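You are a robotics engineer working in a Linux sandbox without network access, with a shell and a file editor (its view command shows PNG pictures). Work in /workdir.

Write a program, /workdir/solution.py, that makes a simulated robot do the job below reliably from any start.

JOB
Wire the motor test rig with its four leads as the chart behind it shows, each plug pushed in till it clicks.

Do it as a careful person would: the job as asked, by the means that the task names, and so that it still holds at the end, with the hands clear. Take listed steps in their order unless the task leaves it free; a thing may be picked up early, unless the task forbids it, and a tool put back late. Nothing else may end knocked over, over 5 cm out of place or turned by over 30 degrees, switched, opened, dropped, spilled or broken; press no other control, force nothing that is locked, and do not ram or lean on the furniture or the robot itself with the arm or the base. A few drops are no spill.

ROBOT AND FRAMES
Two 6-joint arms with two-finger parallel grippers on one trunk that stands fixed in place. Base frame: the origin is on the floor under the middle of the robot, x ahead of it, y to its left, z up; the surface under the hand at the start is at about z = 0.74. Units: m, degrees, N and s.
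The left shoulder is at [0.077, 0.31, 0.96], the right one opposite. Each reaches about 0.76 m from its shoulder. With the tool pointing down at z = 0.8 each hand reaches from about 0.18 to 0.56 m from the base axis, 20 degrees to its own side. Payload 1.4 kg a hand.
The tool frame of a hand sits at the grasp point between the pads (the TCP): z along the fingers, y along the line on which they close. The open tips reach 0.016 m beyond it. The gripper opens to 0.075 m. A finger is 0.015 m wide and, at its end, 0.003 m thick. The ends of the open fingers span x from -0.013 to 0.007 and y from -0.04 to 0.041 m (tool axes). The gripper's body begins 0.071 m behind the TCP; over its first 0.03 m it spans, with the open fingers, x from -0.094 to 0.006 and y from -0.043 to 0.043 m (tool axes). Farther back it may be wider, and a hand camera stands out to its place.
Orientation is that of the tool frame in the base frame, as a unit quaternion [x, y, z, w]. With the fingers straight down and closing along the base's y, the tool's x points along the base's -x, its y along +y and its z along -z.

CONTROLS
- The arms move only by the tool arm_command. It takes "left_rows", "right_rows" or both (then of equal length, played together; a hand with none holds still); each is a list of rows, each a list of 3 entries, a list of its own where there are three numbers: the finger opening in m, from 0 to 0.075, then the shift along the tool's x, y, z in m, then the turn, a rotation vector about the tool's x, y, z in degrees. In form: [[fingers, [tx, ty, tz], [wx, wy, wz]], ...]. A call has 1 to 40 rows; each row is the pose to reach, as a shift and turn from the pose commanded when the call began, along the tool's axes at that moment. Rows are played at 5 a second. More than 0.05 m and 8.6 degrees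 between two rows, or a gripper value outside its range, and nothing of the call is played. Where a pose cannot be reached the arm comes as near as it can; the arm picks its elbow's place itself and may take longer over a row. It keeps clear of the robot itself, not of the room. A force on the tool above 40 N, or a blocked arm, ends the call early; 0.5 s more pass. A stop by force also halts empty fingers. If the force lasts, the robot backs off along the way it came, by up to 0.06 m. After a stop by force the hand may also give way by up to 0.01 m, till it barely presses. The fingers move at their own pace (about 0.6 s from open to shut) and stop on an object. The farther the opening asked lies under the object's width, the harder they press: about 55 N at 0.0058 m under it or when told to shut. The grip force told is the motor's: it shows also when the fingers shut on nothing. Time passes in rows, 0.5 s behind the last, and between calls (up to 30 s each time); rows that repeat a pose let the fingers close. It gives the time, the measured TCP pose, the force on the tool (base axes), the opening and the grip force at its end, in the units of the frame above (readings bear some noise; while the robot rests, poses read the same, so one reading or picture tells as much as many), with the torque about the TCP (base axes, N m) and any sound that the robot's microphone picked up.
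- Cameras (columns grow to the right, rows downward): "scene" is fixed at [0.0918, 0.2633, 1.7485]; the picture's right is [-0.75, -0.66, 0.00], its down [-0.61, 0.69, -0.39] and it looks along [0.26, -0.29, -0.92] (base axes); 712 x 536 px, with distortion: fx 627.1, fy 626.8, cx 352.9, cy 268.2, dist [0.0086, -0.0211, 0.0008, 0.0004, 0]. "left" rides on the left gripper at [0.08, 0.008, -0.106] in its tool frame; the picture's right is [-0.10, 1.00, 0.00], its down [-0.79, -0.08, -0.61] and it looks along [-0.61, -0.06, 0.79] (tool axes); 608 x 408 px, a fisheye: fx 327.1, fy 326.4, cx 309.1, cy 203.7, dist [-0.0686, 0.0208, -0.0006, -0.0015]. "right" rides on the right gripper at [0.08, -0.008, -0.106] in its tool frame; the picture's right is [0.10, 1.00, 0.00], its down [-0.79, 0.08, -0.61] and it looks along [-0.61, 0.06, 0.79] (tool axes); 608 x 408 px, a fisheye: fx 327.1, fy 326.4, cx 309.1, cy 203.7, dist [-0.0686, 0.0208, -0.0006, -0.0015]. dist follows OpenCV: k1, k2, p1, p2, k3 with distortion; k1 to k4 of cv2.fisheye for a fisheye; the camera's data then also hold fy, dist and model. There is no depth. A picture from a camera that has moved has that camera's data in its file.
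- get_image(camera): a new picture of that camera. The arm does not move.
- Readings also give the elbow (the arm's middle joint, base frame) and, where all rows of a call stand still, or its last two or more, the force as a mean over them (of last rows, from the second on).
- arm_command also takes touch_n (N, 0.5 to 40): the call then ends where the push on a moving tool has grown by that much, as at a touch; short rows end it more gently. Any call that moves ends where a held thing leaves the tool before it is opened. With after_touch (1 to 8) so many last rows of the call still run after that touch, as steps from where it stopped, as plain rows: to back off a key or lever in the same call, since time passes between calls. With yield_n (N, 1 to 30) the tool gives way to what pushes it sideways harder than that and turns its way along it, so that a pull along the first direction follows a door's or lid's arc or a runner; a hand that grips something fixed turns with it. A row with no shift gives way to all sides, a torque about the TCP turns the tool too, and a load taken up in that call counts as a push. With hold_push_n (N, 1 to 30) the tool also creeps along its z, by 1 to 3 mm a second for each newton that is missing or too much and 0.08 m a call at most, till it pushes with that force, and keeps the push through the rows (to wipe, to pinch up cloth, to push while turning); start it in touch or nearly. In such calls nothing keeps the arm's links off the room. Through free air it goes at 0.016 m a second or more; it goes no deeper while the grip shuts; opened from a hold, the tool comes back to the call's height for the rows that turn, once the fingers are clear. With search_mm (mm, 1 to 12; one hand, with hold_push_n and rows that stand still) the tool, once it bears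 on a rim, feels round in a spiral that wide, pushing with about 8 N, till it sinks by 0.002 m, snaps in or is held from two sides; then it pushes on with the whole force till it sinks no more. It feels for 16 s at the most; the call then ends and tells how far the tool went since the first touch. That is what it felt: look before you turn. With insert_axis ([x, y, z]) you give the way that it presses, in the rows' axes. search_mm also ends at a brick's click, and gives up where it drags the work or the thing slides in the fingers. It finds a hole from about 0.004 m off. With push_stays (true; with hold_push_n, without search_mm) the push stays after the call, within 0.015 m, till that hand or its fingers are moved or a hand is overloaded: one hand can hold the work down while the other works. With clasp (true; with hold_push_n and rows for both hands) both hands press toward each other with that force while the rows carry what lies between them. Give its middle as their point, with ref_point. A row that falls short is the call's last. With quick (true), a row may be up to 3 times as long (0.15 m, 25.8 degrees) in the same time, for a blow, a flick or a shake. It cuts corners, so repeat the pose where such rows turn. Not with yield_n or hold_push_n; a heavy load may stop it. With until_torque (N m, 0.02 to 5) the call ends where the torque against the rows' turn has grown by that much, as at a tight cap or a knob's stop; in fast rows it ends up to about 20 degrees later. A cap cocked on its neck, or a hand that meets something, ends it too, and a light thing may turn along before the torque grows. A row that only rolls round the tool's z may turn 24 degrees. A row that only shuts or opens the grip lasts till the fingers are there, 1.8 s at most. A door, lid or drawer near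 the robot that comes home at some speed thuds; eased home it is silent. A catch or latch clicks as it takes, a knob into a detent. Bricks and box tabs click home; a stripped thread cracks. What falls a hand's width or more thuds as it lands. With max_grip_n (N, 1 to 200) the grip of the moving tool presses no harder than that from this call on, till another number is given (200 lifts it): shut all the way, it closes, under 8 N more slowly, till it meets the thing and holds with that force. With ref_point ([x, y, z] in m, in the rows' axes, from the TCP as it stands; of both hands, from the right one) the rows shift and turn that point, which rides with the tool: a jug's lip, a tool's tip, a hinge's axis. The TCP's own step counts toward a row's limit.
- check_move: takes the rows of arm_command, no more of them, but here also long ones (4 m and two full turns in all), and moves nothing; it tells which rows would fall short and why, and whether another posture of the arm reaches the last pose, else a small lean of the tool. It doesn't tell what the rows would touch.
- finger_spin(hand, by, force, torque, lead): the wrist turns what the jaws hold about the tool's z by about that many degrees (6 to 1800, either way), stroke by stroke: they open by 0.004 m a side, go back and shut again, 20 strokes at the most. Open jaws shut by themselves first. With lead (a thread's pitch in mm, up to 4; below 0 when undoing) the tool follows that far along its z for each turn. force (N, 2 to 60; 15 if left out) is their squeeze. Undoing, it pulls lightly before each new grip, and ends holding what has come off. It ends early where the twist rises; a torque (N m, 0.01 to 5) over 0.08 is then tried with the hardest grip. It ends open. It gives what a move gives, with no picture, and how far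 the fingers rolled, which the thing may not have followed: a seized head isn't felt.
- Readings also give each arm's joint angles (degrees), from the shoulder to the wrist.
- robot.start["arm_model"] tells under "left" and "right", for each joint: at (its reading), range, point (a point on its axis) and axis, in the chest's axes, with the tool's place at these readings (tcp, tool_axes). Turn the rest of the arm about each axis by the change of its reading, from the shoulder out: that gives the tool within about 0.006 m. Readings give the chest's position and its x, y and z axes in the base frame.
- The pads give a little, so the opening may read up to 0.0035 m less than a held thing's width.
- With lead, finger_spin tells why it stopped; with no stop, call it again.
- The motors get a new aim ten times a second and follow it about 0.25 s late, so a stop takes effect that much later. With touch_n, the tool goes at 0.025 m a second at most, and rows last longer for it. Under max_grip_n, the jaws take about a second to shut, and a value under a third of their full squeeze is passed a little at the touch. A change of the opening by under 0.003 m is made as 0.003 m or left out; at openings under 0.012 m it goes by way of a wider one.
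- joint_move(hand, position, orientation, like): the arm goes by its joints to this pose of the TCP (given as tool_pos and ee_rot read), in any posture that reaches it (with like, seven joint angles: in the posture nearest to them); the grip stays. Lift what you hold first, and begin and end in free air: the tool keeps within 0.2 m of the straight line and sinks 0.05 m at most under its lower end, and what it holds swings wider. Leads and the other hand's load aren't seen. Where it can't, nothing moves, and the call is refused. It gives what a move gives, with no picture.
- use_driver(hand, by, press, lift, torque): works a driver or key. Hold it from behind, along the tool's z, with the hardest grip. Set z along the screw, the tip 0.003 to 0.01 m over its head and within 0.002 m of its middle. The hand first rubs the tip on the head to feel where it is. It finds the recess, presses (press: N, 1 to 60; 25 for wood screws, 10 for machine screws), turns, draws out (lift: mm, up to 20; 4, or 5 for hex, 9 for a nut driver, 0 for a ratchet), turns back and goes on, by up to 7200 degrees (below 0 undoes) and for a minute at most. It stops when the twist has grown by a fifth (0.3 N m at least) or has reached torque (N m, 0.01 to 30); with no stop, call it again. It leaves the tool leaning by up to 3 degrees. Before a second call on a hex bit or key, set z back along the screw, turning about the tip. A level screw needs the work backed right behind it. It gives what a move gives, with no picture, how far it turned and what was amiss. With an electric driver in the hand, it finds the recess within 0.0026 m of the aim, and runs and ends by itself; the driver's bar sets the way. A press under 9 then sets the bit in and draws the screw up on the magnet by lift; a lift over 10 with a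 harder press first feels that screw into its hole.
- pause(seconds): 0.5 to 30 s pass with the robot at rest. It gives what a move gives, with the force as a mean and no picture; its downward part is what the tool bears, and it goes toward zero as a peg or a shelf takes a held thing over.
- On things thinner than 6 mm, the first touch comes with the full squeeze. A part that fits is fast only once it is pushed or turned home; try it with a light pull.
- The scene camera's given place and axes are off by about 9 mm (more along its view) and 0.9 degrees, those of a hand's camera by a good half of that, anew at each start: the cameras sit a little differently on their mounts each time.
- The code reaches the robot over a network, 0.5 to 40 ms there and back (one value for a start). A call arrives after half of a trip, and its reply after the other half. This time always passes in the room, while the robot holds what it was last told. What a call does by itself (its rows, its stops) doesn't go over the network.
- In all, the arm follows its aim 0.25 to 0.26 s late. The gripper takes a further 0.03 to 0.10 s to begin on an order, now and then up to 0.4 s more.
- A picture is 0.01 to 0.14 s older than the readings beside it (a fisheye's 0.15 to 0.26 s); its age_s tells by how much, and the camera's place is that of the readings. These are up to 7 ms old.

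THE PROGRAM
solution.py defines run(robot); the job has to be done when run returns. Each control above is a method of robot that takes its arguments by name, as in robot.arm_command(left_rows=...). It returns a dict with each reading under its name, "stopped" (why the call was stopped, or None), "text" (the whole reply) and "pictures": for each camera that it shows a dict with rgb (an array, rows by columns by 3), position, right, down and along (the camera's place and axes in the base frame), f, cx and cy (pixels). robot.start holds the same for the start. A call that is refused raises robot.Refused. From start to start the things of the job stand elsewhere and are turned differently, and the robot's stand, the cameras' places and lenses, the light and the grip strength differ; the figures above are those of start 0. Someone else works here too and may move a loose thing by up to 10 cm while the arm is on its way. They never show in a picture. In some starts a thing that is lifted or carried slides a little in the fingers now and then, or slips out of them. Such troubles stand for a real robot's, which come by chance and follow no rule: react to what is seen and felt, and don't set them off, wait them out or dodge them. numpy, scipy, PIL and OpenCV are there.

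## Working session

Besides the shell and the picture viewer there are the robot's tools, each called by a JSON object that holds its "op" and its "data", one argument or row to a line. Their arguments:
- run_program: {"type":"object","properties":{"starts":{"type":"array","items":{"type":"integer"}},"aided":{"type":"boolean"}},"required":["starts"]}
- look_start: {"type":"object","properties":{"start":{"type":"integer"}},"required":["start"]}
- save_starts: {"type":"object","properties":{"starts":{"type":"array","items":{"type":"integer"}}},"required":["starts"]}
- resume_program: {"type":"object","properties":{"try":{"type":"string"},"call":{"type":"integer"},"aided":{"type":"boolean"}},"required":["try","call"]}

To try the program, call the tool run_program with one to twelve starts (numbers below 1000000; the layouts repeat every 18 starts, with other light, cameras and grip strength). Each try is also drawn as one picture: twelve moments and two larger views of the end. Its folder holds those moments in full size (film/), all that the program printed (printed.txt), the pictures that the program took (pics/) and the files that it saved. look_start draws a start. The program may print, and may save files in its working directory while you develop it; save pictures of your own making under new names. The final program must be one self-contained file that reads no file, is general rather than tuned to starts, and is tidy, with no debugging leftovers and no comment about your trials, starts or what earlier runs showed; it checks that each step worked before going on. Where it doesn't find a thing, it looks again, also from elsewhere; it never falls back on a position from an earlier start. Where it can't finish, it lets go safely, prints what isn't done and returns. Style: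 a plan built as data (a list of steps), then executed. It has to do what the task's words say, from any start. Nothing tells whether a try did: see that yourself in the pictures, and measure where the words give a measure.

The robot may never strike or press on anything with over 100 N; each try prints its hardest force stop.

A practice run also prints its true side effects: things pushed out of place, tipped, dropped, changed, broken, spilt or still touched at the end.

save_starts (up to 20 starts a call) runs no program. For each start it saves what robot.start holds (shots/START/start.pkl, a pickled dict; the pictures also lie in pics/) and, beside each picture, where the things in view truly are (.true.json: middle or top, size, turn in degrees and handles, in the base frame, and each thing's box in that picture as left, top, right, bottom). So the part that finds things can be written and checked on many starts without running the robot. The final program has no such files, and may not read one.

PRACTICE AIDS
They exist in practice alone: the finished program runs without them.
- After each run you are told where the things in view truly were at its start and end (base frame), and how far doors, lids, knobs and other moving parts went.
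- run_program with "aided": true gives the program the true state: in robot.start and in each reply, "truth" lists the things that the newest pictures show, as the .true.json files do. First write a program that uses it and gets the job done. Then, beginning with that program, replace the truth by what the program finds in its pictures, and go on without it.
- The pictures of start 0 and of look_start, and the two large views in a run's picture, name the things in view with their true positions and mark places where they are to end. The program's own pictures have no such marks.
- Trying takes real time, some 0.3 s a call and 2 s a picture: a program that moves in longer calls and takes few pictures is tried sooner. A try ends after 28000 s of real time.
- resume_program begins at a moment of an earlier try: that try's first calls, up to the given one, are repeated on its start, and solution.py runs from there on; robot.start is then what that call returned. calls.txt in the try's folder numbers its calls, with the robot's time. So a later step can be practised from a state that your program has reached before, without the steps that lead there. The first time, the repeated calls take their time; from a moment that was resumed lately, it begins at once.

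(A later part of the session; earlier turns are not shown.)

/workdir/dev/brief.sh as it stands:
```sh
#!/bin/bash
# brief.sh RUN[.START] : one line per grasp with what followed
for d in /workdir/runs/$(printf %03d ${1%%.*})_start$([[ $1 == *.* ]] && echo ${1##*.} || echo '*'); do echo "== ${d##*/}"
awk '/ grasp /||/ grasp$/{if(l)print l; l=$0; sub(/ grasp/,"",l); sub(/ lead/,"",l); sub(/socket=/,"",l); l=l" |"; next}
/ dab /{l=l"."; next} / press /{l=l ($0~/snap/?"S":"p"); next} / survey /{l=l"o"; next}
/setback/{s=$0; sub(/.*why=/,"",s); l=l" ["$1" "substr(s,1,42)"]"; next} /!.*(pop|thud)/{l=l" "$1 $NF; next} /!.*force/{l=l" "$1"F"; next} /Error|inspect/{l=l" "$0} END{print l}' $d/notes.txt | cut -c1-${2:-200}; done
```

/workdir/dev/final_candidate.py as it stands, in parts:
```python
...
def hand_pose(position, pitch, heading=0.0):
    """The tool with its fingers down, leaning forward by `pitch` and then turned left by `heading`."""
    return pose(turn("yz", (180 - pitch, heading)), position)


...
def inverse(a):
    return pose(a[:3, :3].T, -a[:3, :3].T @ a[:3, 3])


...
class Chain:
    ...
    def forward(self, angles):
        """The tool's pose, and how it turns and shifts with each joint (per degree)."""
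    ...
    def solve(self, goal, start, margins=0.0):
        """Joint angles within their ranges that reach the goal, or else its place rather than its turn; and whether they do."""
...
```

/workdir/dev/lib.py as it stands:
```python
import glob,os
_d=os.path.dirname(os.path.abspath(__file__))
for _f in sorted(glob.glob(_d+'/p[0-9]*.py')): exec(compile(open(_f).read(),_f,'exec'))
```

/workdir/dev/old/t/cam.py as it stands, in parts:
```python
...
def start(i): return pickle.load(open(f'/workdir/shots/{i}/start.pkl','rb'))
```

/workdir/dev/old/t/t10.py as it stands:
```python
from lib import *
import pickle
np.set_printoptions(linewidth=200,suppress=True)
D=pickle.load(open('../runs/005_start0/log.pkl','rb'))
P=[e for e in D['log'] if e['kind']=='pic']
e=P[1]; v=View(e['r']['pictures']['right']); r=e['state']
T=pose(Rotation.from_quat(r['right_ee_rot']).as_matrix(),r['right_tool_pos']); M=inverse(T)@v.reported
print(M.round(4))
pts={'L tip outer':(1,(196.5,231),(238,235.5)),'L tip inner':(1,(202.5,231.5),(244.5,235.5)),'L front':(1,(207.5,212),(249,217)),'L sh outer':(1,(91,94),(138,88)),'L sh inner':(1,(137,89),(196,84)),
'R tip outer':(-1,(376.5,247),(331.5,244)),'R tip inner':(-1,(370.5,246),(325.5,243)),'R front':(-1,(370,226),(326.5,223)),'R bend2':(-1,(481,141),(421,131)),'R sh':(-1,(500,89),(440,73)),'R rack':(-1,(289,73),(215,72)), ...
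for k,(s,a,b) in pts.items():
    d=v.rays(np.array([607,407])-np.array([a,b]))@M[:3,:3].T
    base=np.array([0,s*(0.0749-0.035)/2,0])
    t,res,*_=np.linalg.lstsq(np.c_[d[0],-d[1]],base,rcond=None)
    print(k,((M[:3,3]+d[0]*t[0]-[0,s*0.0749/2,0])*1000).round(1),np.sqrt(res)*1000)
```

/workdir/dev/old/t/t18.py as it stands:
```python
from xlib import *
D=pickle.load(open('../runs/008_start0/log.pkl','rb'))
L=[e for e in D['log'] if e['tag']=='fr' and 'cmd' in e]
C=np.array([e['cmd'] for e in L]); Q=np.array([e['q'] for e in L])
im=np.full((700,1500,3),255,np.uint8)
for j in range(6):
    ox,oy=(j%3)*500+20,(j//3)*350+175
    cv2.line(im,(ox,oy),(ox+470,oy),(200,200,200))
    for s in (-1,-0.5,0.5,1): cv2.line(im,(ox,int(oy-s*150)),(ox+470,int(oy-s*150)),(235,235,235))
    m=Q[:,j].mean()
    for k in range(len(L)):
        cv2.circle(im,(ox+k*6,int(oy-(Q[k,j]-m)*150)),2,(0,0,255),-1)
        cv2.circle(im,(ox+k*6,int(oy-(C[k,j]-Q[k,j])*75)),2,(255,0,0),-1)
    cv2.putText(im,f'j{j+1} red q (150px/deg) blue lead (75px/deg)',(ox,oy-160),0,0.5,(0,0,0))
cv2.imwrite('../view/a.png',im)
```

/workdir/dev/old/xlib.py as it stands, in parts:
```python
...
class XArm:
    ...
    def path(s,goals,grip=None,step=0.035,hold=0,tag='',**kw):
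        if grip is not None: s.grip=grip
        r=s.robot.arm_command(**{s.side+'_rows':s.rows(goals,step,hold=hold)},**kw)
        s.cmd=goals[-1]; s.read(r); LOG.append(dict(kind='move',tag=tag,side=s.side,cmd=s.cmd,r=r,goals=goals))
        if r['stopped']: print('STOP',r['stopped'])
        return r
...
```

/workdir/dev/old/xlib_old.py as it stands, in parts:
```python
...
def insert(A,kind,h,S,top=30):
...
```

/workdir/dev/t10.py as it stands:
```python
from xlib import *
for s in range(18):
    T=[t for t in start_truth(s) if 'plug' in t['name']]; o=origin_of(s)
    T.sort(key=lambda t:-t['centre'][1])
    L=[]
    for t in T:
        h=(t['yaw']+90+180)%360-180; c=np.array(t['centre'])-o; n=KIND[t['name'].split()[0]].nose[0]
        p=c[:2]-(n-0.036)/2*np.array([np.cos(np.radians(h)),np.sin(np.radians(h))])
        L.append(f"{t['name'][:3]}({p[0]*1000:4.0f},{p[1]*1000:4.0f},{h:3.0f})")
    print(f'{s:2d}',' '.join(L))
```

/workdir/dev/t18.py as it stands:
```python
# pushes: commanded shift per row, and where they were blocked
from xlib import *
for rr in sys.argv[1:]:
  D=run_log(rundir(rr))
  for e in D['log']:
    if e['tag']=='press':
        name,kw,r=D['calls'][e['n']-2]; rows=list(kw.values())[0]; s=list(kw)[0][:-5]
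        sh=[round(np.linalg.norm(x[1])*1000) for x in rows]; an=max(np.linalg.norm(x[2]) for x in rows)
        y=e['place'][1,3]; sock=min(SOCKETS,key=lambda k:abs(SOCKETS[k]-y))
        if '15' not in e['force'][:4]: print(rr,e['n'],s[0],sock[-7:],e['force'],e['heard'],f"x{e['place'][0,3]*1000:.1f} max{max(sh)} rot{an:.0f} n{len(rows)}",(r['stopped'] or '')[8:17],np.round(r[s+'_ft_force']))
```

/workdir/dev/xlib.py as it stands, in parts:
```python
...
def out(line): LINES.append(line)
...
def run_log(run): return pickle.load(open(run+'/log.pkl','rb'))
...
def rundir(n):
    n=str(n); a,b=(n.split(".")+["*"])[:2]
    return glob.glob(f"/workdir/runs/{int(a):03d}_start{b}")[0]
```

```bash
cd /workdir/dev; ./brief.sh 22 170; python t10.py | head -60
```

```text
== 022_start11
oo
8 motor right at(-135,140,-5) H38/-24 op41 as0 enNone c0.55 STAND IN | [18 the right arm was stopped]o
26 motor right at(-126,139,-5) H38/-24 op41 as0 enNone c0.52 DRIVER MOTOR |.ppSo
62 supply left at(-82,47,-42) H38/-24 op34 as0 enNone c0.22 SUPPLY OUT |..ppSo
90 supply left at(-17,87,-26) H38/-24 op41 as0 enNone c0.13 METER IN |.pSo
113 signal left at(-85,-11,9) H38/-24 op32 as0 enNone c0.08 THROTTLE OUT |..pSo
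141 signal right at(-51,-75,-48) H32/-23 op32 as0 enNone c0.13 DRIVER SIGNAL |..pSo
169 power right at(-68,-217,-19) H38/-24 op41 as0 enNone c0.25 METER OUT |....pSo
197 power left at(-140,-187,-76) H38/-24 op41 as0 en-44 c0.27 DRIVER POWER |.ppSoooo 245 inspect gaps= of 7
245 motor right at(-84,42,51) H38/-24 op41 as0 en-20 c0.32 STAND IN |..ppSooooo 297 inspect gaps= of 8
== 022_start3
oooo
14 motor left at(-46,142,14) H44/-24 op41 as0 enNone c0.75 STAND IN |..pSo
42 motor right at(-144,-74,69) H38/-24 op41 as0 enNone c0.13 DRIVER MOTOR |.ppSo
69 supply left at(-96,87,33) H38/-24 op41 as0 enNone c0.14 SUPPLY OUT |..pppSo
99 supply left at(-66,72,-46) H38/-24 op41 as0 en-40 c0.26 METER IN |..pSo
132 signal left at(-56,-26,-8) H38/-24 op32 as0 enNone c0.10 THROTTLE OUT |...pSo
162 signal left at(-76,-66,-50) H38/-24 op32 as0 en-32 c0.11 DRIVER SIGNAL |..pSo
193 power left at(-55,-157,-17) H44/-24 op41 as0 en-20 c0.29 METER OUT |.ppSo
229 power right at(-81,-182,-59) H38/-24 op41 as0 en-16 c0.13 DRIVER POWER |....p...pppSoooo 286 inspect gaps= of 8
== 022_start5
oo
8 motor right at(-67,176,-9) H44/-24 op41 as0 enNone c0.46 STAND IN |..ppSo
38 motor right at(-104,-64,47) H32/-23 op41 as0 en0 c1.71 DRIVER MOTOR |.ppSo
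68 supply left at(-103,92,26) H38/-24 op41 as0 enNone c0.14 SUPPLY OUT |..ppSo
96 supply left at(-68,71,-46) H32/-23 op41 as0 en0 c0.19 METER IN |.pSo
121 signal left at(-77,-28,-1) H38/-24 op32 as0 enNone c0.08 THROTTLE OUT |..ppppSo
155 signal left at(-89,-66,-57) H38/-24 op32 as0 en-44 c0.13 DRIVER SIGNAL |..pSo
187 power right at(-49,-130,-3) H38/-24 op41 as0 en44 c0.14 METER OUT | !200pop [203 something keeps the fingers from getting d]oooo 215 inspect gaps=MOTOR:inf of 6
215 power right at(-50,-164,-15) H32/-23 op41 as0 enNone c0.63 METER OUT | [229 the plug doesn't sit well in the fingers]o
237 power right at(-36,-130,15) H25/-44 op28 as0 enNone c1.73 to(-74,35,35) METER OUT |o
258 power left at(-60,30,24) H38/-24 op41 as0 enNone c1.43 METER OUT |..ppSo
288 power right at(-18,6,9) H25/-44 op16 as0 en0 c1.78 to(-98,-145,-56) DRIVER POWER |o
310 power right at(-54,-74,-37) H38/-24 op41 as0 en-4 c0.28 DRIVER POWER |...pSoooo 354 inspect gaps= of 7
354 motor right at(-21,-264,-54) H32/-23 op35 as-4 enNone c2.29 DRIVER MOTOR |..ppSoooo 393 inspect gaps= of 8
== 022_start6
oo
8 motor right at(-74,161,22) H38/-24 op41 as0 enNone c0.15 STAND IN |..pppppppp....pSo
63 motor right at(-150,-65,65) H32/-23 op41 as0 enNone c0.48 DRIVER MOTOR |.pSo
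88 supply left at(-56,88,3) H38/-24 op41 as0 enNone c0.23 SUPPLY OUT |..ppSo
116 supply left at(-62,75,-45) H38/-24 op41 as0 en-44 c0.27 METER IN |.ppSo
147 signal left at(-74,-60,0) H38/-24 op32 as0 enNone c0.10 THROTTLE OUT |....pSo
180 signal right at(-98,-61,-58) H32/-23 op32 as0 en0 c0.20 DRIVER SIGNAL |.ppppSo
213 power right at(-53,-193,-4) H38/-24 op41 as0 en24 c0.23 METER OUT |....pSo
251 power left at(-92,-183,-66) H38/-24 op41 as0 en-20 c0.22 DRIVER POWER |....ppSoooo 301 inspect gaps= of 8
 0 bla( -98, 222,-20) bla(-117, 167,-19) red( -41,  93,  3) red( -39,  35,  3) blu(-109, -68,  8) blu(-100,-126,  8) red( -85,-199, -7) red( -92,-257, -7)
 1 bla( -70, 206, 25) bla( -57, 183, 37) red( -38,  58,-16) red( -39,  37, -1) blu( -52, -79,-15) blu( -67,-135,-15) red( -90,-213, 23) red( -67,-266, 23)
 2 bla( -57, 233, -2) bla( -59, 175, -2) red( -98,  86,-12) red(-109,  35,-10) blu( -83, -38,-29) blu(-115, -88,-32) red(-122,-161,-25) red(-147,-214,-25)
 3 bla( -60, 198, 15) bla( -45, 142, 15) red( -97,  88, 31) red( -66,  39, 32) blu( -56, -25, -7) blu( -69, -81, -8) red( -57,-158,-17) red( -74,-213,-17)
 4 bla( -98, 231,-10) bla(-109, 174,-10) red(-101,  89, -5) red(-107,  31, -5) blu( -82, -23, 24) blu( -63, -77, 20) red( -89,-173,-15) red( -94,-205, -4)
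 5 bla( -59, 234, -9) bla( -68, 177, -9) red(-104,  92, 26) red( -80,  39, 27) blu( -77, -28, -3) blu( -80, -86, -3) red( -51,-130, -3) red( -54,-188, -3)
 6 bla( -95, 216, 21) bla( -74, 162, 22) red( -56,  88,  1) red( -55,  30,  1) blu( -77, -57, -7) blu( -84,-115, -7) red( -55,-194, -6) red( -61,-252, -6)
 7 bla(-131, 217, 18) bla(-113, 162, 18) red( -70, 103, 22) red( -48,  50, 22) blu( -89, -20, 16) blu( -73, -76, 16) red(-106,-140, 20) red( -86,-194, 20)
 8 bla( -78, 171,-13) bla( -90, 115,-12) red(-113,  62, 14) red( -97,   8, 16) blu(-113, -54, -4) blu(-105,-101,  2) red(-128,-140, -1) red(-129,-198, -1)
 9 bla(-117, 224, 18) bla( -99, 169, 18) red( -95,  71, 14) red( -81,  15, 15) blu( -74, -33, 13) blu( -61, -90, 10) red( -91,-142,-25) red(-118,-199,-27)
10 bla( -67, 234,  2) bla( -65, 176,  2) red(-125,  89, 26) red( -99,  37, 26) blu( -49, -53,  4) blu( -45,-111,  4) red( -85,-200,  7) red( -78,-257,  7)
11 bla(-130, 198, -6) bla(-136, 140, -6) red( -61,  79,-29) red( -89,  28,-29) blu( -84, -12,  7) blu( -77, -69,  7) red( -71,-217,-19) red( -89,-272,-19)
12 bla( -69, 199, -5) bla( -74, 141, -5) red( -80,  75, 15) red( -67,  24, 16) blu( -41, -26,  9) blu( -38, -85,  2) red(-108,-171, -3) red(-111,-228, -3)
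13 bla( -85, 168,-10) bla( -94, 111,-10) red( -50,  68,  0) red( -48,  11,  0) blu( -69, -49,-28) blu( -97,-100,-29) red(-124,-166, 10) red(-113,-223, 10)
14 bla( -49, 255,  6) bla( -43, 198,  6) red( -66,  81, -3) red( -69,  23, -3) blu( -60, -51, 10) blu( -50,-108, 10) red(-125,-138, 35) red( -92,-185, 35)
15 bla( -95, 228, 18) bla( -74, 174, 19) red( -75,  62,-13) red( -90,   6,-12) blu( -58, -69,-23) blu( -81,-122,-23) red( -68,-185, 10) red( -58,-242, 10)
16 bla( -48, 226,  3) bla( -45, 168,  4) red( -70,  68, -1) red( -71,  10,  0) blu(-109, -41, 26) blu( -84, -93, 26) red(-113,-161,-20) red(-135,-219,-22)
17 bla( -83, 239,-18) bla(-102, 184,-18) red( -81,  59,  3) red( -77,   1,  3) blu( -62, -39,  1) blu( -61, -97,  1) red( -76,-140, 18) red( -59,-195, 18)
```

```bash
cd /workdir/dev; python show.py 22.6 "[4,7,87,212]" top; ls /workdir/runs/022_start6 /workdir/runs/022_start6/film
```

```text
/workdir/runs/022_start6:
calls.txt
film
film.png
log.pkl
notes.txt
pics
printed.txt
solution.py

/workdir/runs/022_start6/film:
00_0s.png
01_30s.png
02_62s.png
03_85s.png
04_110s.png
05_139s.png
06_179s.png
07_228s.png
08_290s.png
09_341s.png
10_428s.png
11_530s.png
```

View /workdir/view/a.png

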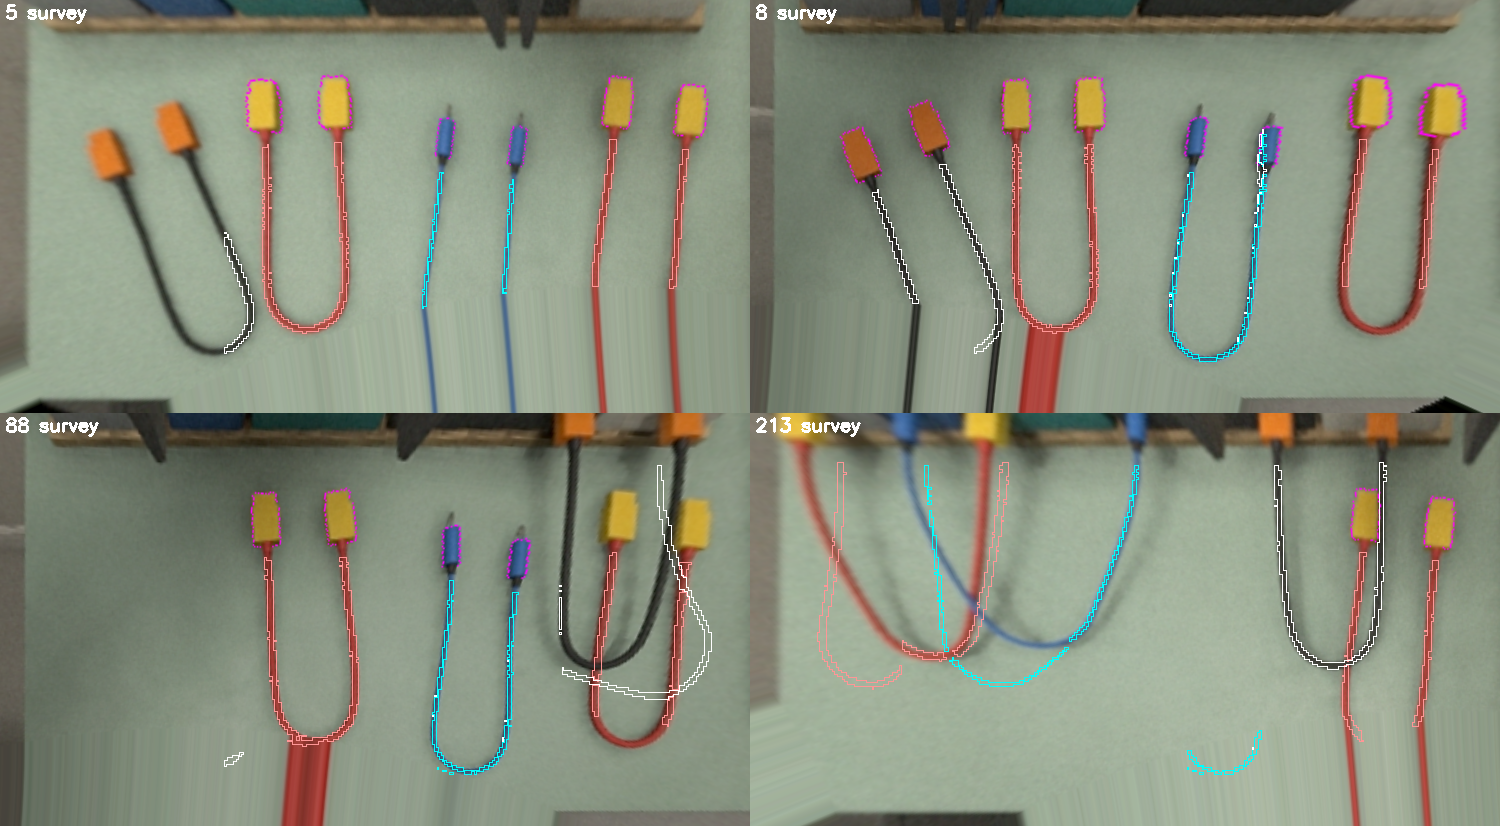

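```bash
cd /workdir/dev; python t18.py 22.6 22.5 22.3 22.11; grep -n "^ *18[ :.]" -A2 /workdir/runs/022_start11/calls.txt | cut -c1-600 | head; grep -o "check_move.*" -r *.py | head -5
```

```text
22.6 32 r TAND IN [24, 2, 0]  x-4.3 max210 rot40 n17 in row 10 [-0. -0. -1.]
22.6 34 r TAND IN [27, 4, 0]  x-4.1 max241 rot46 n18 in row 9  [ 3.  1. -4.]
22.6 36 r TAND IN [30, 6, 0]  x-4.0 max270 rot52 n19 in row 10 [ 4.  0. -5.]
22.6 38 r TAND IN [30, 8, 0]  x-3.8 max272 rot52 n19 in row 9  [ 7.  2. -8.]
22.6 40 r TAND IN [32, 8, -1]  x-3.8 max286 rot56 n19 in row 9  [ 2.  1. -6.]
22.6 42 r TAND IN [32, 8, -1]  x-3.4 max282 rot55 n19 in row 9  [  7.   2. -10.]
22.6 44 r TAND IN [-12, 0, 0]  x-3.4 max101 rot19 n11  [ 4. -1. -2.]
22.6 58 r TAND IN [24, 2, -1] snap x0.5 max198 rot38 n17  [-11.   0.   5.]
22.6 82 r R MOTOR [24, 0, 1] snap x0.2 max208 rot41 n17 in row 9  [ 1.  1. -1.]
22.6 109 l PLY OUT [24, 0, 0]  x-3.9 max201 rot39 n17  [-10.   1.   5.]
22.6 111 l PLY OUT [27, 0, 0] snap x-0.2 max225 rot44 n18 in row 10 [ 0. -0. -1.]
22.6 140 l ETER IN [24, 0, 0]  x-3.8 max178 rot36 n17  [-6.  2.  3.]
22.6 142 l ETER IN [27, 1, 0] snap x-0.4 max200 rot40 n18  [-5.  3.  1.]
22.6 175 l TLE OUT [24, 0, 1] snap x1.6 max191 rot37 n17  [-5.  1.  2.]
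22.6 202 r  SIGNAL [24, 0, -2]  x-2.6 max179 rot35 n17  [-8. -4.  0.]
22.6 204 r  SIGNAL [27, 0, -3]  x-2.3 max188 rot39 n18  [-10.  -5.   3.]
22.6 206 r  SIGNAL [30, -1, -4]  x-1.7 max204 rot43 n19 in row 10 [-1.  0. -0.]
22.6 208 r  SIGNAL [30, -1, -5] snap x3.0 max198 rot42 n19 in row 11 [-1.  0.  0.]
22.6 247 r TER OUT [24, 2, -1] snap x-5.1 max161 rot33 n13  [-6. -1.  4.]
22.6 284 l R POWER [24, -1, -3]  x-4.8 max143 rot28 n13  [-7.  5.  3.]
22.6 286 l R POWER [27, -2, -5] snap x-0.7 max147 rot30 n14  [-7.  7.  1.]
22.5 31 r TAND IN [24, 1, 1]  x-2.4 max202 rot39 n17  [-10.  -2.   6.]
22.5 33 r TAND IN [27, 2, 1] snap x1.3 max230 rot44 n18 in row 10 [ 1.  1. -2.]
22.5 60 r R MOTOR [24, -1, -1]  x-5.6 max199 rot39 n17  [-6. -1.  2.]
22.5 62 r R MOTOR [27, -1, -1] snap x-1.6 max218 rot43 n18 in row 10 [ 1.  2. -0.]
22.5 89 l PLY OUT [24, 0, -1]  x-4.3 max196 rot38 n17  [-9.  1.  3.]
22.5 91 l PLY OUT [27, 0, -1] snap x-0.6 max216 rot43 n18 in row 10 [0. 1. 0.]
22.5 117 l ETER IN [24, 0, -1] snap x-0.2 max183 rot37 n17  [-9.  6.  1.]
22.5 144 l TLE OUT [24, 0, -5]  x-6.2 max158 rot31 n13  [-8.  2.  2.]
22.5 146 l TLE OUT [27, 1, -8]  x-6.1 max154 rot32 n14  [-10.   3.   1.]
22.5 148 l TLE OUT [30, 1, -8]  x-5.4 max177 rot37 n19  [-9.  2.  3.]
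22.5 150 l TLE OUT [30, 2, -8] snap x0.9 max176 rot37 n19  [-6.  2.  0.]
22.5 182 l  SIGNAL [24, 0, 0] snap x0.9 max171 rot34 n17  [-9.  8.  0.]
22.5 282 l TER OUT [24, 0, 0]  x-4.5 max174 rot35 n17  [-8.  4.  0.]
22.5 284 l TER OUT [27, -1, -1] snap x-0.3 max195 rot40 n18  [-7.  4. -1.]
22.5 341 r R POWER [24, 0, 0] snap x0.4 max173 rot35 n17  [-6. -3.  1.]
22.5 378 r R MOTOR [24, -2, 0]  x-3.4 max133 rot29 n13  [-8. -4.  4.]
22.5 380 r R MOTOR [27, -4, 1] snap x0.8 max144 rot33 n14  [-3. -2.  2.]
22.3 37 l TAND IN [24, 1, -1] snap x0.6 max159 rot30 n13  [-6.  4.  3.]
22.3 62 r R MOTOR [24, 0, 0]  x-1.4 max187 rot37 n17  [-10.  -5.   2.]
22.3 64 r R MOTOR [27, 0, 1] snap x0.8 max214 rot42 n18  [-9. -4.  3.]
22.3 90 l PLY OUT [24, 0, -1]  x-5.0 max203 rot39 n17  [-5.  1.  2.]
22.3 92 l PLY OUT [27, 1, -1]  x-4.0 max223 rot43 n18 in row 9  [ 1. -0.  1.]
22.3 94 l PLY OUT [30, 1, -2] snap x-0.2 max242 rot47 n19 in row 10 [ 1. -2. -0.]
22.3 128 l ETER IN [24, 0, 0] snap x-2.3 max201 rot39 n17  [-7.  2.  1.]
22.3 157 l TLE OUT [24, 0, 1] snap x0.7 max211 rot40 n17  [-6.  0.  3.]
22.3 188 l  SIGNAL [24, 0, 0] snap x0.7 max182 rot36 n17  [-7.  3.  1.]
22.3 222 l TER OUT [24, -1, 1]  x-3.9 max188 rot37 n17  [-8.  3.  3.]
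22.3 224 l TER OUT [27, -2, 1] snap x0.0 max216 rot42 n18  [-10.   4.   2.]
22.3 269 r R POWER [24, 0, 0]  x-4.7 max165 rot33 n13  [-8. -4.  5.]
22.3 271 r R POWER [27, 0, 0]  x-4.6 max183 rot37 n18  [-6. -2.  6.]
22.3 273 r R POWER [30, 1, 0] snap x0.2 max206 rot42 n19  [-6. -2.  3.]
22.11 54 r R MOTOR [24, 0, 1]  x-3.0 max203 rot39 n17  [-7. -1.  1.]
22.11 56 r R MOTOR [27, 1, 1] snap x1.0 max233 rot46 n18 in row 10 [ 1.  1. -1.]
22.11 83 l PLY OUT [24, -1, -1]  x-4.1 max194 rot38 n17  [-7.  0.  1.]
22.11 85 l PLY OUT [27, -1, -2] snap x0.3 max214 rot42 n18 in row 10 [-1. -1.  0.]
22.11 109 l ETER IN [24, 0, 0] snap x-0.8 max180 rot36 n17  [-6.  2.  2.]
22.11 136 l TLE OUT [24, 0, 1] snap x0.8 max193 rot38 n17  [-8.  4.  0.]
22.11 165 r  SIGNAL [24, 0, 0] snap x0.7 max187 rot37 n17  [-7. -4. -1.]
22.11 193 r TER OUT [24, 1, 0] snap x-0.8 max173 rot35 n17  [-6. -6. -0.]
22.11 229 l R POWER [24, -1, 0]  x-2.7 max182 rot34 n17  [-8.  6.  3.]
22.11 231 l R POWER [27, -1, 1] snap x1.3 max204 rot39 n18  [-8.  6.  2.]
22.11 278 r TAND IN [24, 1, 0]  x-4.8 max206 rot39 n17  [-6. -0.  1.]
22.11 280 r TAND IN [27, 3, 0] snap x-0.6 max232 rot45 n18 in row 10 [ 3.  1. -2.]
18:18 37.9 s arm_command
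19-19 40.0 s arm_command
20-20 40.9 s arm_command
```

```bash
cd /workdir/dev; python - <<'EOF'
from xlib import *
D=run_log(rundir('22.6'))
for n in (31,33,57,108,110):
    name,kw,r=D['calls'][n-1]; s=list(kw)[0][:-5]
    print(n,r['stopped'],r['time']-D['calls'][n-2][2]['time'],np.round(np.delete(r[s+'_joint angles'],2),1))
    print('   ',[round(np.linalg.norm(x[1])*1000) for x in kw[s+'_rows']])
D=run_log(rundir('22.11'))
for n in range(15,21):
    name,kw,r=D['calls'][n-1]
    if name=='arm_command': print(n,r['stopped'],np.round(r['right_tool_pos'],3),np.round(r['right_joint angles']),np.round(r['right_elbow'],3))
print(D['calls'][0][2].keys())
EOF
grep -n "" /workdir/runs/022_start11/notes.txt | sed -n 8,16p | cut -c1-330
```

```text
8:18 setback why=the right arm was stopped
9:26 survey m9 mot(-119,202,-3) mot(-126,139,-5) sig(-78,-68,10) sig(-84,-12,4) sup(-88,24,-29) sup(-90,53,-50)
10:26 grasp motor lead right at(-126,139,-5) H38/-24 op41 as0 enNone c0.52 socket=DRIVER MOTOR
11:29 lying m11 moved[-2.  -4.  -0.8] [-0.2  0.  -0.5] tool[-0.4  4.8  1. ] [-2.8 -3.7 64.2] T[ 1.4 -0.2 -1.3] -0 90 sh1.00
12:34 lying m6 moved[0.2 0.8 0.4] [-1.1  0.   1.1] tool[-0.1 -0.5 -0.4] [ 0.2  0.4 14.7] T[ 0.3 -0.3  0. ] 0 90 sh0.98
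13:36 lying m5 moved[0.3 0.1 0.1] [-0.  -0.1  0.2] tool[ 0.3 -0.4  0.1] [-0.1  1.8  5. ] T[ 0.2 -0.4  0.2] 0 90 sh0.97
14:39 lying m4 moved[-0.  -0.1 -0. ] [0. 0. 0.] tool[-0.4  0.1  0.9] [-2.  -0.1  4.4] T[ 0.3 -0.4  0.2] 0 90 sh0.94
15:42 lying m5 moved[-0.2 -0.1  0. ] [ 0.  -0.1 -0.1] tool[ 0.1 -0.1  0.4] [-0.5  0.4  5. ] T[ 0.3 -0.5  0.1] 0 90 sh0.93
16:43 grip opening=0.0198Traceback (most recent call last):
  File "<stdin>", line 5, in <module>
KeyError: 'time'
```

```bash
cd /workdir/dev; python - <<'EOF'
from xlib import *
D=run_log(rundir('22.6'))
for n in (31,33,57,108,110):
    name,kw,r=D['calls'][n-1]; s=list(kw)[0][:-5]
    print(n,r['stopped'],np.round(np.delete(r[s+'_joint angles'],2),1))
    print('   ',[round(np.linalg.norm(x[1])*1000) for x in kw[s+'_rows']])
D=run_log(rundir('22.11'))
for n in range(38,50):
    name,kw,r=D['calls'][n-1]
    if name=='arm_command': print(n,r['stopped'],np.round(r['right_tool_pos'],3),np.round(r['right_joint angles']),np.round(r['right_elbow'],3))
for n in range(14,22):
    name,kw,r=D['calls'][n-1]
    if name=='arm_command': print(n,r['stopped'],np.round(r['right_tool_pos'],3),np.round(r['right_joint angles']),np.round(r['right_elbow'],3))
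import pickle
S=pickle.load(open('/workdir/shots/0/start.pkl','rb')); print(S['arm_model']['right'])
EOF
sed -n 29,36p /workdir/runs/022_start6/calls.txt
```

```text
31 stopped in row 10 (right hand): the arm was blocked; the commanded pose is now the measured one [ 11.1  24.3 128.8 -12.3  95.8   7.9]
    [3, 44, 86, 127, 169, 210, 210, 210, 184, 159, 133, 106, 80, 54, 28, 3, 3]
33 stopped in row 9 (right hand): the arm was blocked; the commanded pose is now the measured one [ 10.9  24.3 128.7 -12.1  95.2   7.8]
    [10, 47, 87, 126, 165, 203, 241, 241, 241, 213, 184, 155, 126, 96, 67, 38, 10, 10]
57 None [ 10.9  24.9 128.9 -13.8  95.3   7.5]
    [1, 40, 80, 119, 159, 198, 198, 198, 174, 149, 124, 100, 75, 50, 25, 1, 1]
108 None [ 16.7  25.7 125.7  -9.9  95.9  12.9]
    [4, 43, 82, 122, 162, 201, 201, 201, 176, 152, 127, 102, 77, 53, 28, 4, 4]
110 stopped in row 10 (left hand): the arm was blocked; the commanded pose is now the measured one [ 16.6  26.  125.3 -10.6  96.   12.9]
    [2, 39, 77, 114, 152, 189, 225, 225, 225, 198, 170, 142, 114, 86, 58, 30, 2, 2]
38 None [0.341 0.114 0.759] [ 63.  54.   0.  79.  32. 124.  64.] [ 0.167 -0.092  1.114]
40 None [0.341 0.115 0.76 ] [ 63.  54.   0.  79.  32. 124.  64.] [ 0.167 -0.092  1.114]
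41 None [0.343 0.114 0.76 ] [ 63.  54.   0.  79.  32. 124.  64.] [ 0.168 -0.092  1.114]
43 None [0.344 0.115 0.757] [ 62.  55.   0.  79.  31. 124.  64.] [ 0.169 -0.091  1.113]
44 None [0.321 0.117 0.792] [ 65.  50.   0.  80.  37. 125.  67.] [ 0.153 -0.1    1.131]
45 None [ 0.431 -0.158  0.791] [ 24.  24.   0. 127.  -5. 103.  21.] [ 0.178 -0.247  1.2  ]
47 None [ 0.447 -0.157  0.792] [ 23.  26.   0. 124.  -5. 102.  20.] [ 0.186 -0.246  1.196]
49 None [ 0.459 -0.156  0.792] [ 22.  28.   0. 122.  -6. 102.  19.] [ 0.193 -0.245  1.193]
15 None [0.331 0.114 0.755] [ 64.  54.   0.  80.  32. 125.  66.] [ 0.163 -0.089  1.114]
17 None [0.332 0.117 0.756] [ 64.  54.   0.  80.  31. 125.  66.] [ 0.162 -0.089  1.114]
18 None [0.321 0.118 0.761] [ 65.  53.   0.  81.  32. 126.  67.] [ 0.156 -0.089  1.118]
19 None [0.321 0.116 0.76 ] [ 65.  53.   0.  81.  33. 126.  68.] [ 0.156 -0.089  1.118]
20 None [0.32  0.121 0.786] [ 66.  50.   0.  81.  35. 126.  69.] [ 0.151 -0.097  1.13 ]
21 None [0.319 0.119 0.786] [ 66.  50.   0.  81.  35. 126.  69.] [ 0.151 -0.097  1.13 ]
{'at': [27.71, 10.5, 0.0, 82.84, 86.59, 89.27, 26.89], 'range': [[-148.0, 173.0], [-88.0, 118.0], [0.0, 0.0], [2.0, 175.0], [-88.0, 88.0], [2.0, 178.0], [-118.0, 118.0]], 'point': [[0.06, -0.3, -0.0409], [0.0777, -0.2907, 0.0], [0.0777, -0.2907, 0.0], [0.1203, -0.2683, 0.2596], [0.3399, -0.153, 0.3052], [0.375, -0.1346, 0.2312], [0.3398, -0.1525, 0.1959]], 'axis': [[0.0, 0.0, 1.0], [-0.4649, 0.8853, 0.0], [0.0, 0.0, 0.0], [-0.4649, 0.8853, 0.0], [-0.4649, 0.8853, 0.0], [-0.8853, -0.4649, -0.0011], [-0.005, 0.0118, -0.9999]], 'slides': [False, False, False, False, False, False, False], 'tcp': [0.2952, -0.1516, 0.0651], 'tool_axes': [[-0.9999, -0.0142, 0.0048], [-0.0141, 0.9998, 0.0118], [-0.005, 0.0118, -0.9999]]}
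29 62.3 s arm_command
30 62.3 s get_image
31 64.7 s arm_command
32 64.7 s get_image
33 67.1 s arm_command
34 67.1 s get_image
35 69.5 s arm_command
36 69.5 s get_image
```

```bash
cd /workdir/dev; awk '$1>=20 && $1<=62' /workdir/runs/022_start6/notes.txt | grep -v "^ *!" | sed 's/heard=//; s/force=//' | cut -c1-190; grep -h " press " /workdir/runs/022_start{3,5,11}/notes.txt | grep -v "force=.15" | sed 's/heard=//; s/force=//' | cut -c1-140 | head -40
```

```text
22 held m14 share=0.808 hidden=0 moved[-1.1  0.8  0.1] [-0.2 -0.2  0.2] T[ 0.2  0.1 -1.1] -1 88
24 dry at[-0.   0.   0.1] [-6.4 -0.3  1.3]
26 dab at[-0.1 -0.   0.1] [ 0.5  0.7 -1.2] offset[0. 0.] miss[ 0.7 -1.2] m13 T[ 0.5 -0.4 -1.5] -1 90
28 dab at[-0.1 -0.1  0.1] [0.6 0.6 0.4] offset[0. 0.] miss[0.6 0.5] m13 T[ 0.6  0.6 -0.9] -1 90
30 press [15, 0, 0]  [-0.3  0.  -0.1] [-7.7 -1.   0.3] m14 T[ 0.3  0.  -0.9] -1 90
32 press [24, 2, 0]  [-0.2 -0.3 -0.1] [-4.3 -0.9  0.4] m14 T[ 0.7  0.1 -0.9] -1 90
34 press [27, 4, 0]  [ 0.1 -0.   0.1] [-4.1 -1.   0.4] m14 T[-0.1 -0.1 -0.9] -1 90
36 press [30, 6, 0]  [ 0.1 -0.2  0.2] [-4.  -1.   0.5] m14 T[-0.  -0.1 -0.9] -1 90
38 press [30, 8, 0]  [-0.1 -0.1  0.2] [-3.8 -0.8  0.6] m14 T[ 0.2  0.1 -0.7] -1 89
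40 press [32, 8, -1]  [ 0.1 -0.1  0.3] [-3.8 -1.1  0.7] m14 T[ 0.2 -0.1 -0.6] -1 89
42 press [32, 8, -1]  [-0.1  0.4  0.3] [-3.4 -1.   0.9] m14 T[-0.4 -0.  -1.3] -1 88
44 press [-12, 0, 0]  [-0.1  0.4  0.3] [-3.4 -0.9  1.1] m14 T[-0.4  0.  -1.1] -1 88
46 held m15 share=0.863 hidden=0.0111 moved[-1.4  2.4 -0.1] [-0.1 -0.1 -0.3] T[ 0.4  0.1 -0.9] -0 90
48 dab at[-0.2 -0.4 -0.3] [ 7.  -0.8  0.9] offset[0. 0.] miss[-0.8  0.9] m14 T[ 1.   0.3 -1.5] -0 89
50 dab at[-0.3 -0.4 -0.2] [ 6.9 -0.8  1. ] offset[0. 0.] miss[-0.9  1.1] m14 T[ 0.9  0.2 -1.3] -0 88
52 dab at[-0.4 -0.2 -0.2] [ 6.5 -0.8  1.1] offset[0. 0.] miss[-0.9  1.1] m14 T[ 0.5  0.2 -1.3] -0 88
54 dab at[-0.2 -0.3 -0.5] [ 6.2 -0.8  1.1] offset[0. 0.] miss[-0.9  1.1] m14 T[ 0.2  0.3 -1.3] -1 88
56 press [15, 0, 0]  [-0.4  0.8  0. ] [-3.7 -0.9  1. ] m14 T[ 0.3  0.1 -1.1] 0 88
58 press [24, 2, -1] snap [-0.2  0.4 -0. ] [ 0.5 -0.7  0.4] m14 T[ 0.5  0.3 -0.8] -0 89
37 press [24, 1, -1] snap [ 0.1  0.2 -0.6] [ 0.6 -0.7  0.6] m11 T[ 0.6  0.4 -0.6] -1 89
62 press [24, 0, 0]  [-0.2  0.5  0.1] [-1.4 -0.   0.2] m11 T[ 0.6 -0.  -1. ] -1 89
64 press [27, 0, 1] snap [-0.1  0.4  0.1] [0.8 0.  0.1] m12 T[ 0.8 -0.  -1.1] 0 89
90 press [24, 0, -1]  [ 0.3  0.7 -0.3] [-5.  -0.3  0.8] m14 T[ 0.  -0.2 -1.4] 1 89
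92 press [27, 1, -1]  [ 0.3  0.4 -0.4] [-4. -0.  1.] m14 T[ 0.   0.1 -0.2] 1 89
94 press [30, 1, -2] snap [ 0.2 -0.5 -0.3] [-0.2  0.1  0.7] m14 T[-0.2  0.2 -0.7] -0 90
128 press [24, 0, 0] snap [-0.2 -0.6 -0.4] [-2.3  0.   0.4] m12 T[-1.3  0.1 -1.1] -0 91
157 press [24, 0, 1] snap [-0.1 -0.3 -0.1] [ 0.7 -0.1  0.2] m11 T[ 0.7 -0.  -1.2] -0 90
188 press [24, 0, 0] snap [-0.3 -0.4 -0.3] [ 0.7 -0.1  0.3] m9 T[ 0.7 -0.  -1.1] -0 90
222 press [24, -1, 1]  [ 0.3  0.3 -0.4] [-3.9  0.5  0.2] m8 T[ 0.1  0.6 -1. ] 1 90
224 press [27, -2, 1] snap [-0.   0.2 -0.5] [0.  0.2 0.4] m7 T[ 0.   0.3 -0.9] 0 90
269 press [24, 0, 0]  [-1.   0.6 -0.1] [-4.7 -0.   0.5] m8 T[ 0.3 -0.  -0.7] -0 89
271 press [27, 0, 0]  [-0.9  0.6 -0.1] [-4.6 -0.1  0.4] m8 T[ 0.4 -0.1 -0.8] -0 89
273 press [30, 1, 0] snap [-0.5 -0.2 -0.2] [ 0.2 -0.   0.2] m8 T[ 0.2  0.  -1.1] -0 90
31 press [24, 1, 1]  [ 0.1 -0.   0. ] [-2.4 -0.3  0.1] m15 T[ 1.6  0.7 -1.2] 0 90
33 press [27, 2, 1] snap [ 0.1 -0.2 -0.1] [ 1.3 -0.5  0.3] m14 T[ 1.3  0.5 -1.1] -0 90
60 press [24, -1, -1]  [0.2 0.2 0.1] [-5.6  0.3  0.8] m13 T[-1.6  0.2 -0.5] 1 90
62 press [27, -1, -1] snap [ 0.2 -0.6 -0. ] [-1.6  0.1  0.7] m13 T[-1.6  0.2 -0.7] 1 91
89 press [24, 0, -1]  [ 0.3  0.4 -0.6] [-4.3  0.2  0.8] m14 T[-0.3  0.3 -0.4] 0 89
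91 press [27, 0, -1] snap [ 0.  -0.2 -0.5] [-0.6  0.2  0.7] m14 T[-0.6  0.3 -0.6] 1 90
117 press [24, 0, -1] snap [-0.1 -0.3  0. ] [-0.2  0.2  0.6] m12 T[-0.2  0.2 -0.8] 0 90
144 press [24, 0, -5]  [ 0.   0.4 -0.2] [-6.2 -0.2  2.5] m11 T[ 0.8 -0.2 -0.7] -0 84
146 press [27, 1, -8]  [ 0.2  0.6 -0.4] [-6.1 -0.1  1.9] m11 T[ 0.9  0.  -1.3] -0 85
148 press [30, 1, -8]  [ 0.3  0.6 -0.5] [-5.4 -0.1  1.3] m11 T[ 0.6 -0.  -0.9] -1 86
150 press [30, 2, -8] snap [-0.2 -0.2 -0.3] [ 0.9 -0.1 -0.4] m11 T[ 0.9 -0.  -1.7] -0 90
182 press [24, 0, 0] snap [-0.2 -0.5 -0.1] [ 0.9 -0.   0.2] m9 T[ 0.9  0.  -1.2] -0 90
282 press [24, 0, 0]  [ 0.2  0.2 -0.8] [-4.5  0.3  0.6] m7 T[-0.5  0.5 -0.7] 0 89
284 press [27, -1, -1] snap [-0.1 -0.3 -0.5] [-0.3  0.2  0.5] m7 T[-0.3  0.3 -0.9] -0 90
341 press [24, 0, 0] snap [ 0.5 -0.3 -0.2] [0.4 0.  0.3] m8 T[ 0.4  0.1 -1.1] -0 90
378 press [24, -2, 0]  [-0.4  0.3  0.1] [-3.4  1.   0.2] m5 T[ 0.6  1.  -1. ] 2 90
380 press [27, -4, 1] snap [-0.3 -0.1  0.1] [ 0.8  0.6 -0. ] m6 T[ 0.8  0.5 -1.3] 1 90
54 press [24, 0, 1]  [-0.1 -0.1  0.4] [-3.  -0.3  0. ] m11 T[ 1.  -0.4 -1.3] -1 90
56 press [27, 1, 1] snap [ 0.2 -0.9  0.5] [ 1.  -0.3  1.4] m12 T[ 1.  -0.4 -1.1] -0 87
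83 press [24, -1, -1]  [ 0.   0.2 -0.5] [-4.1  0.5  0.9] m14 T[-0.   0.6 -1.4] 0 88
85 press [27, -1, -2] snap [-0.2 -0.6 -0.5] [ 0.3 -0.   0.8] m14 T[ 0.3  0.1 -0.6] 1 89
109 press [24, 0, 0] snap [ 0.1 -0.5 -0.2] [-0.8  0.1  0.3] m12 T[-0.8  0.1 -1.1] -0 91
136 press [24, 0, 1] snap [-0.2 -0.6 -0.2] [0.8 0.2 0.6] m11 T[ 0.8  0.2 -0.8] 1 89
165 press [24, 0, 0] snap [ 0.4 -0.6  0.2] [ 0.7 -0.1  1.1] m8 T[ 0.7 -0.1 -0.3] 0 89
193 press [24, 1, 0] snap [ 0.3 -0.6 -0.1] [-0.8 -0.5  0.4] m8 T[-0.8 -0.5 -1. ] -0 91
229 press [24, -1, 0]  [ 0.  -0.2 -0.2] [-2.7  0.3  0.2] m7 T[ 1.3  0.3 -1.2] 1 89
```

```bash
cd /workdir/dev; cat > probe.py <<'EOF'
from xlib import *
def run(robot):
    heard=set(); arm=Arm(robot,'right',heard); rng=np.random.default_rng(0); out=[]; shown=0
    origin=inverse(arm.chain.forward(arm.command)[0])
    while len(out)<500:
        g=hand_pose((rng.uniform(0.2,0.45),rng.uniform(-0.15,0.25),rng.choice([0.757,0.79,0.86,0.97])),rng.choice([0,25,32,38,44]),rng.uniform(-70,70))
        q,ok=arm.chain.solve(g,EASY_POSTURE*[-1,1,1,1,1,1],JOINT_STOPS)
        if not ok: continue
        s=origin@g
        r=robot.check_move(right_rows=[[0.04,s[:3,3].tolist(),Rotation.from_matrix(s[:3,:3]).as_rotvec(degrees=True).tolist()]])
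        out.append((g,q,r['text']))
    pickle.dump(out,open('probe.pkl','wb')); print({k:v for k,v in r.items()})
EOF
cat > /workdir/solution.py <<'EOF'
import sys; sys.path.insert(0,'/workdir/dev')
from probe import run
EOF
```

```text
(no output)
```

{"op": "run_program", "data": {
  "starts": [11]
}}

```text
start 11: the program ran to its end; ended at 2 s after 500 calls; force stops 0; side effects: none; picture: runs/023_start11/film.png
truly, at the start (base frame, m): red lead middle [0.308, 0.076, 0.743]; red lead plug middle [0.418, 0.061, 0.745], turned -119.0 degrees; red lead plug middle [0.39, 0.01, 0.745], turned -119.0 degrees; red lead middle [0.299, -0.231, 0.743]; red lead plug middle [0.407, -0.237, 0.745], turned -109.0 degrees; red lead plug middle [0.389, -0.292, 0.745], turned -109.0 degrees; blue lead middle [0.292, -0.078, 0.743]; blue lead plug middle [0.395, -0.037, 0.746], turned -83.0 degrees; blue lead plug middle [0.402, -0.094, 0.746], turned -83.0 degrees; black lead middle [0.24, 0.156, 0.743]; black lead plug middle [0.347, 0.175, 0.745], turned -96.0 degrees; black lead plug middle [0.341, 0.117, 0.745], turned -96.0 degrees; arm board middle [0.397, -0.425, 0.748], turned -90.0 degrees; orange motor arm middle [0.3, -0.423, 0.771], turned -88.0 degrees; blue motor arm middle [0.365, -0.423, 0.771], turned -89.0 degrees; orange motor arm middle [0.429, -0.423, 0.771], turned -91.0 degrees
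truly, at the end (base frame, m): red lead middle [0.308, 0.076, 0.743]; red lead plug middle [0.418, 0.061, 0.745], turned -119.0 degrees; red lead plug middle [0.39, 0.01, 0.745], turned -119.0 degrees; red lead middle [0.299, -0.231, 0.743]; red lead plug middle [0.407, -0.237, 0.745], turned -109.0 degrees; red lead plug middle [0.389, -0.292, 0.745], turned -109.0 degrees; blue lead middle [0.292, -0.078, 0.743]; blue lead plug middle [0.395, -0.037, 0.746], turned -83.0 degrees; blue lead plug middle [0.402, -0.094, 0.746], turned -83.0 degrees; black lead middle [0.24, 0.156, 0.743]; black lead plug middle [0.347, 0.175, 0.745], turned -96.0 degrees; black lead plug middle [0.341, 0.117, 0.745], turned -96.0 degrees; arm board middle [0.397, -0.425, 0.748], turned -90.0 degrees; orange motor arm middle [0.3, -0.423, 0.771], turned -88.0 degrees; blue motor arm middle [0.365, -0.423, 0.771], turned -89.0 degrees; orange motor arm middle [0.429, -0.423, 0.771], turned -91.0 degrees
{'stopped': None, 'text': 'right hand would fall short: row 1 (row 1: the arm would meet the other arm; short by 0.139 m and 22.0 degrees; no clear posture reaches the last pose from here; it does with the tool turned by [10.0, 9.0, 7.0] degrees about the base axes)', 'right hand would fall short': 'row 1 (row 1: the arm would meet the other arm; short by 0.139 m and 22.0 degrees; no clear posture reaches the last pose from here; it does with the tool turned by [10.0, 9.0, 7.0] degrees about the base axes)', 'pictures': {}}
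```

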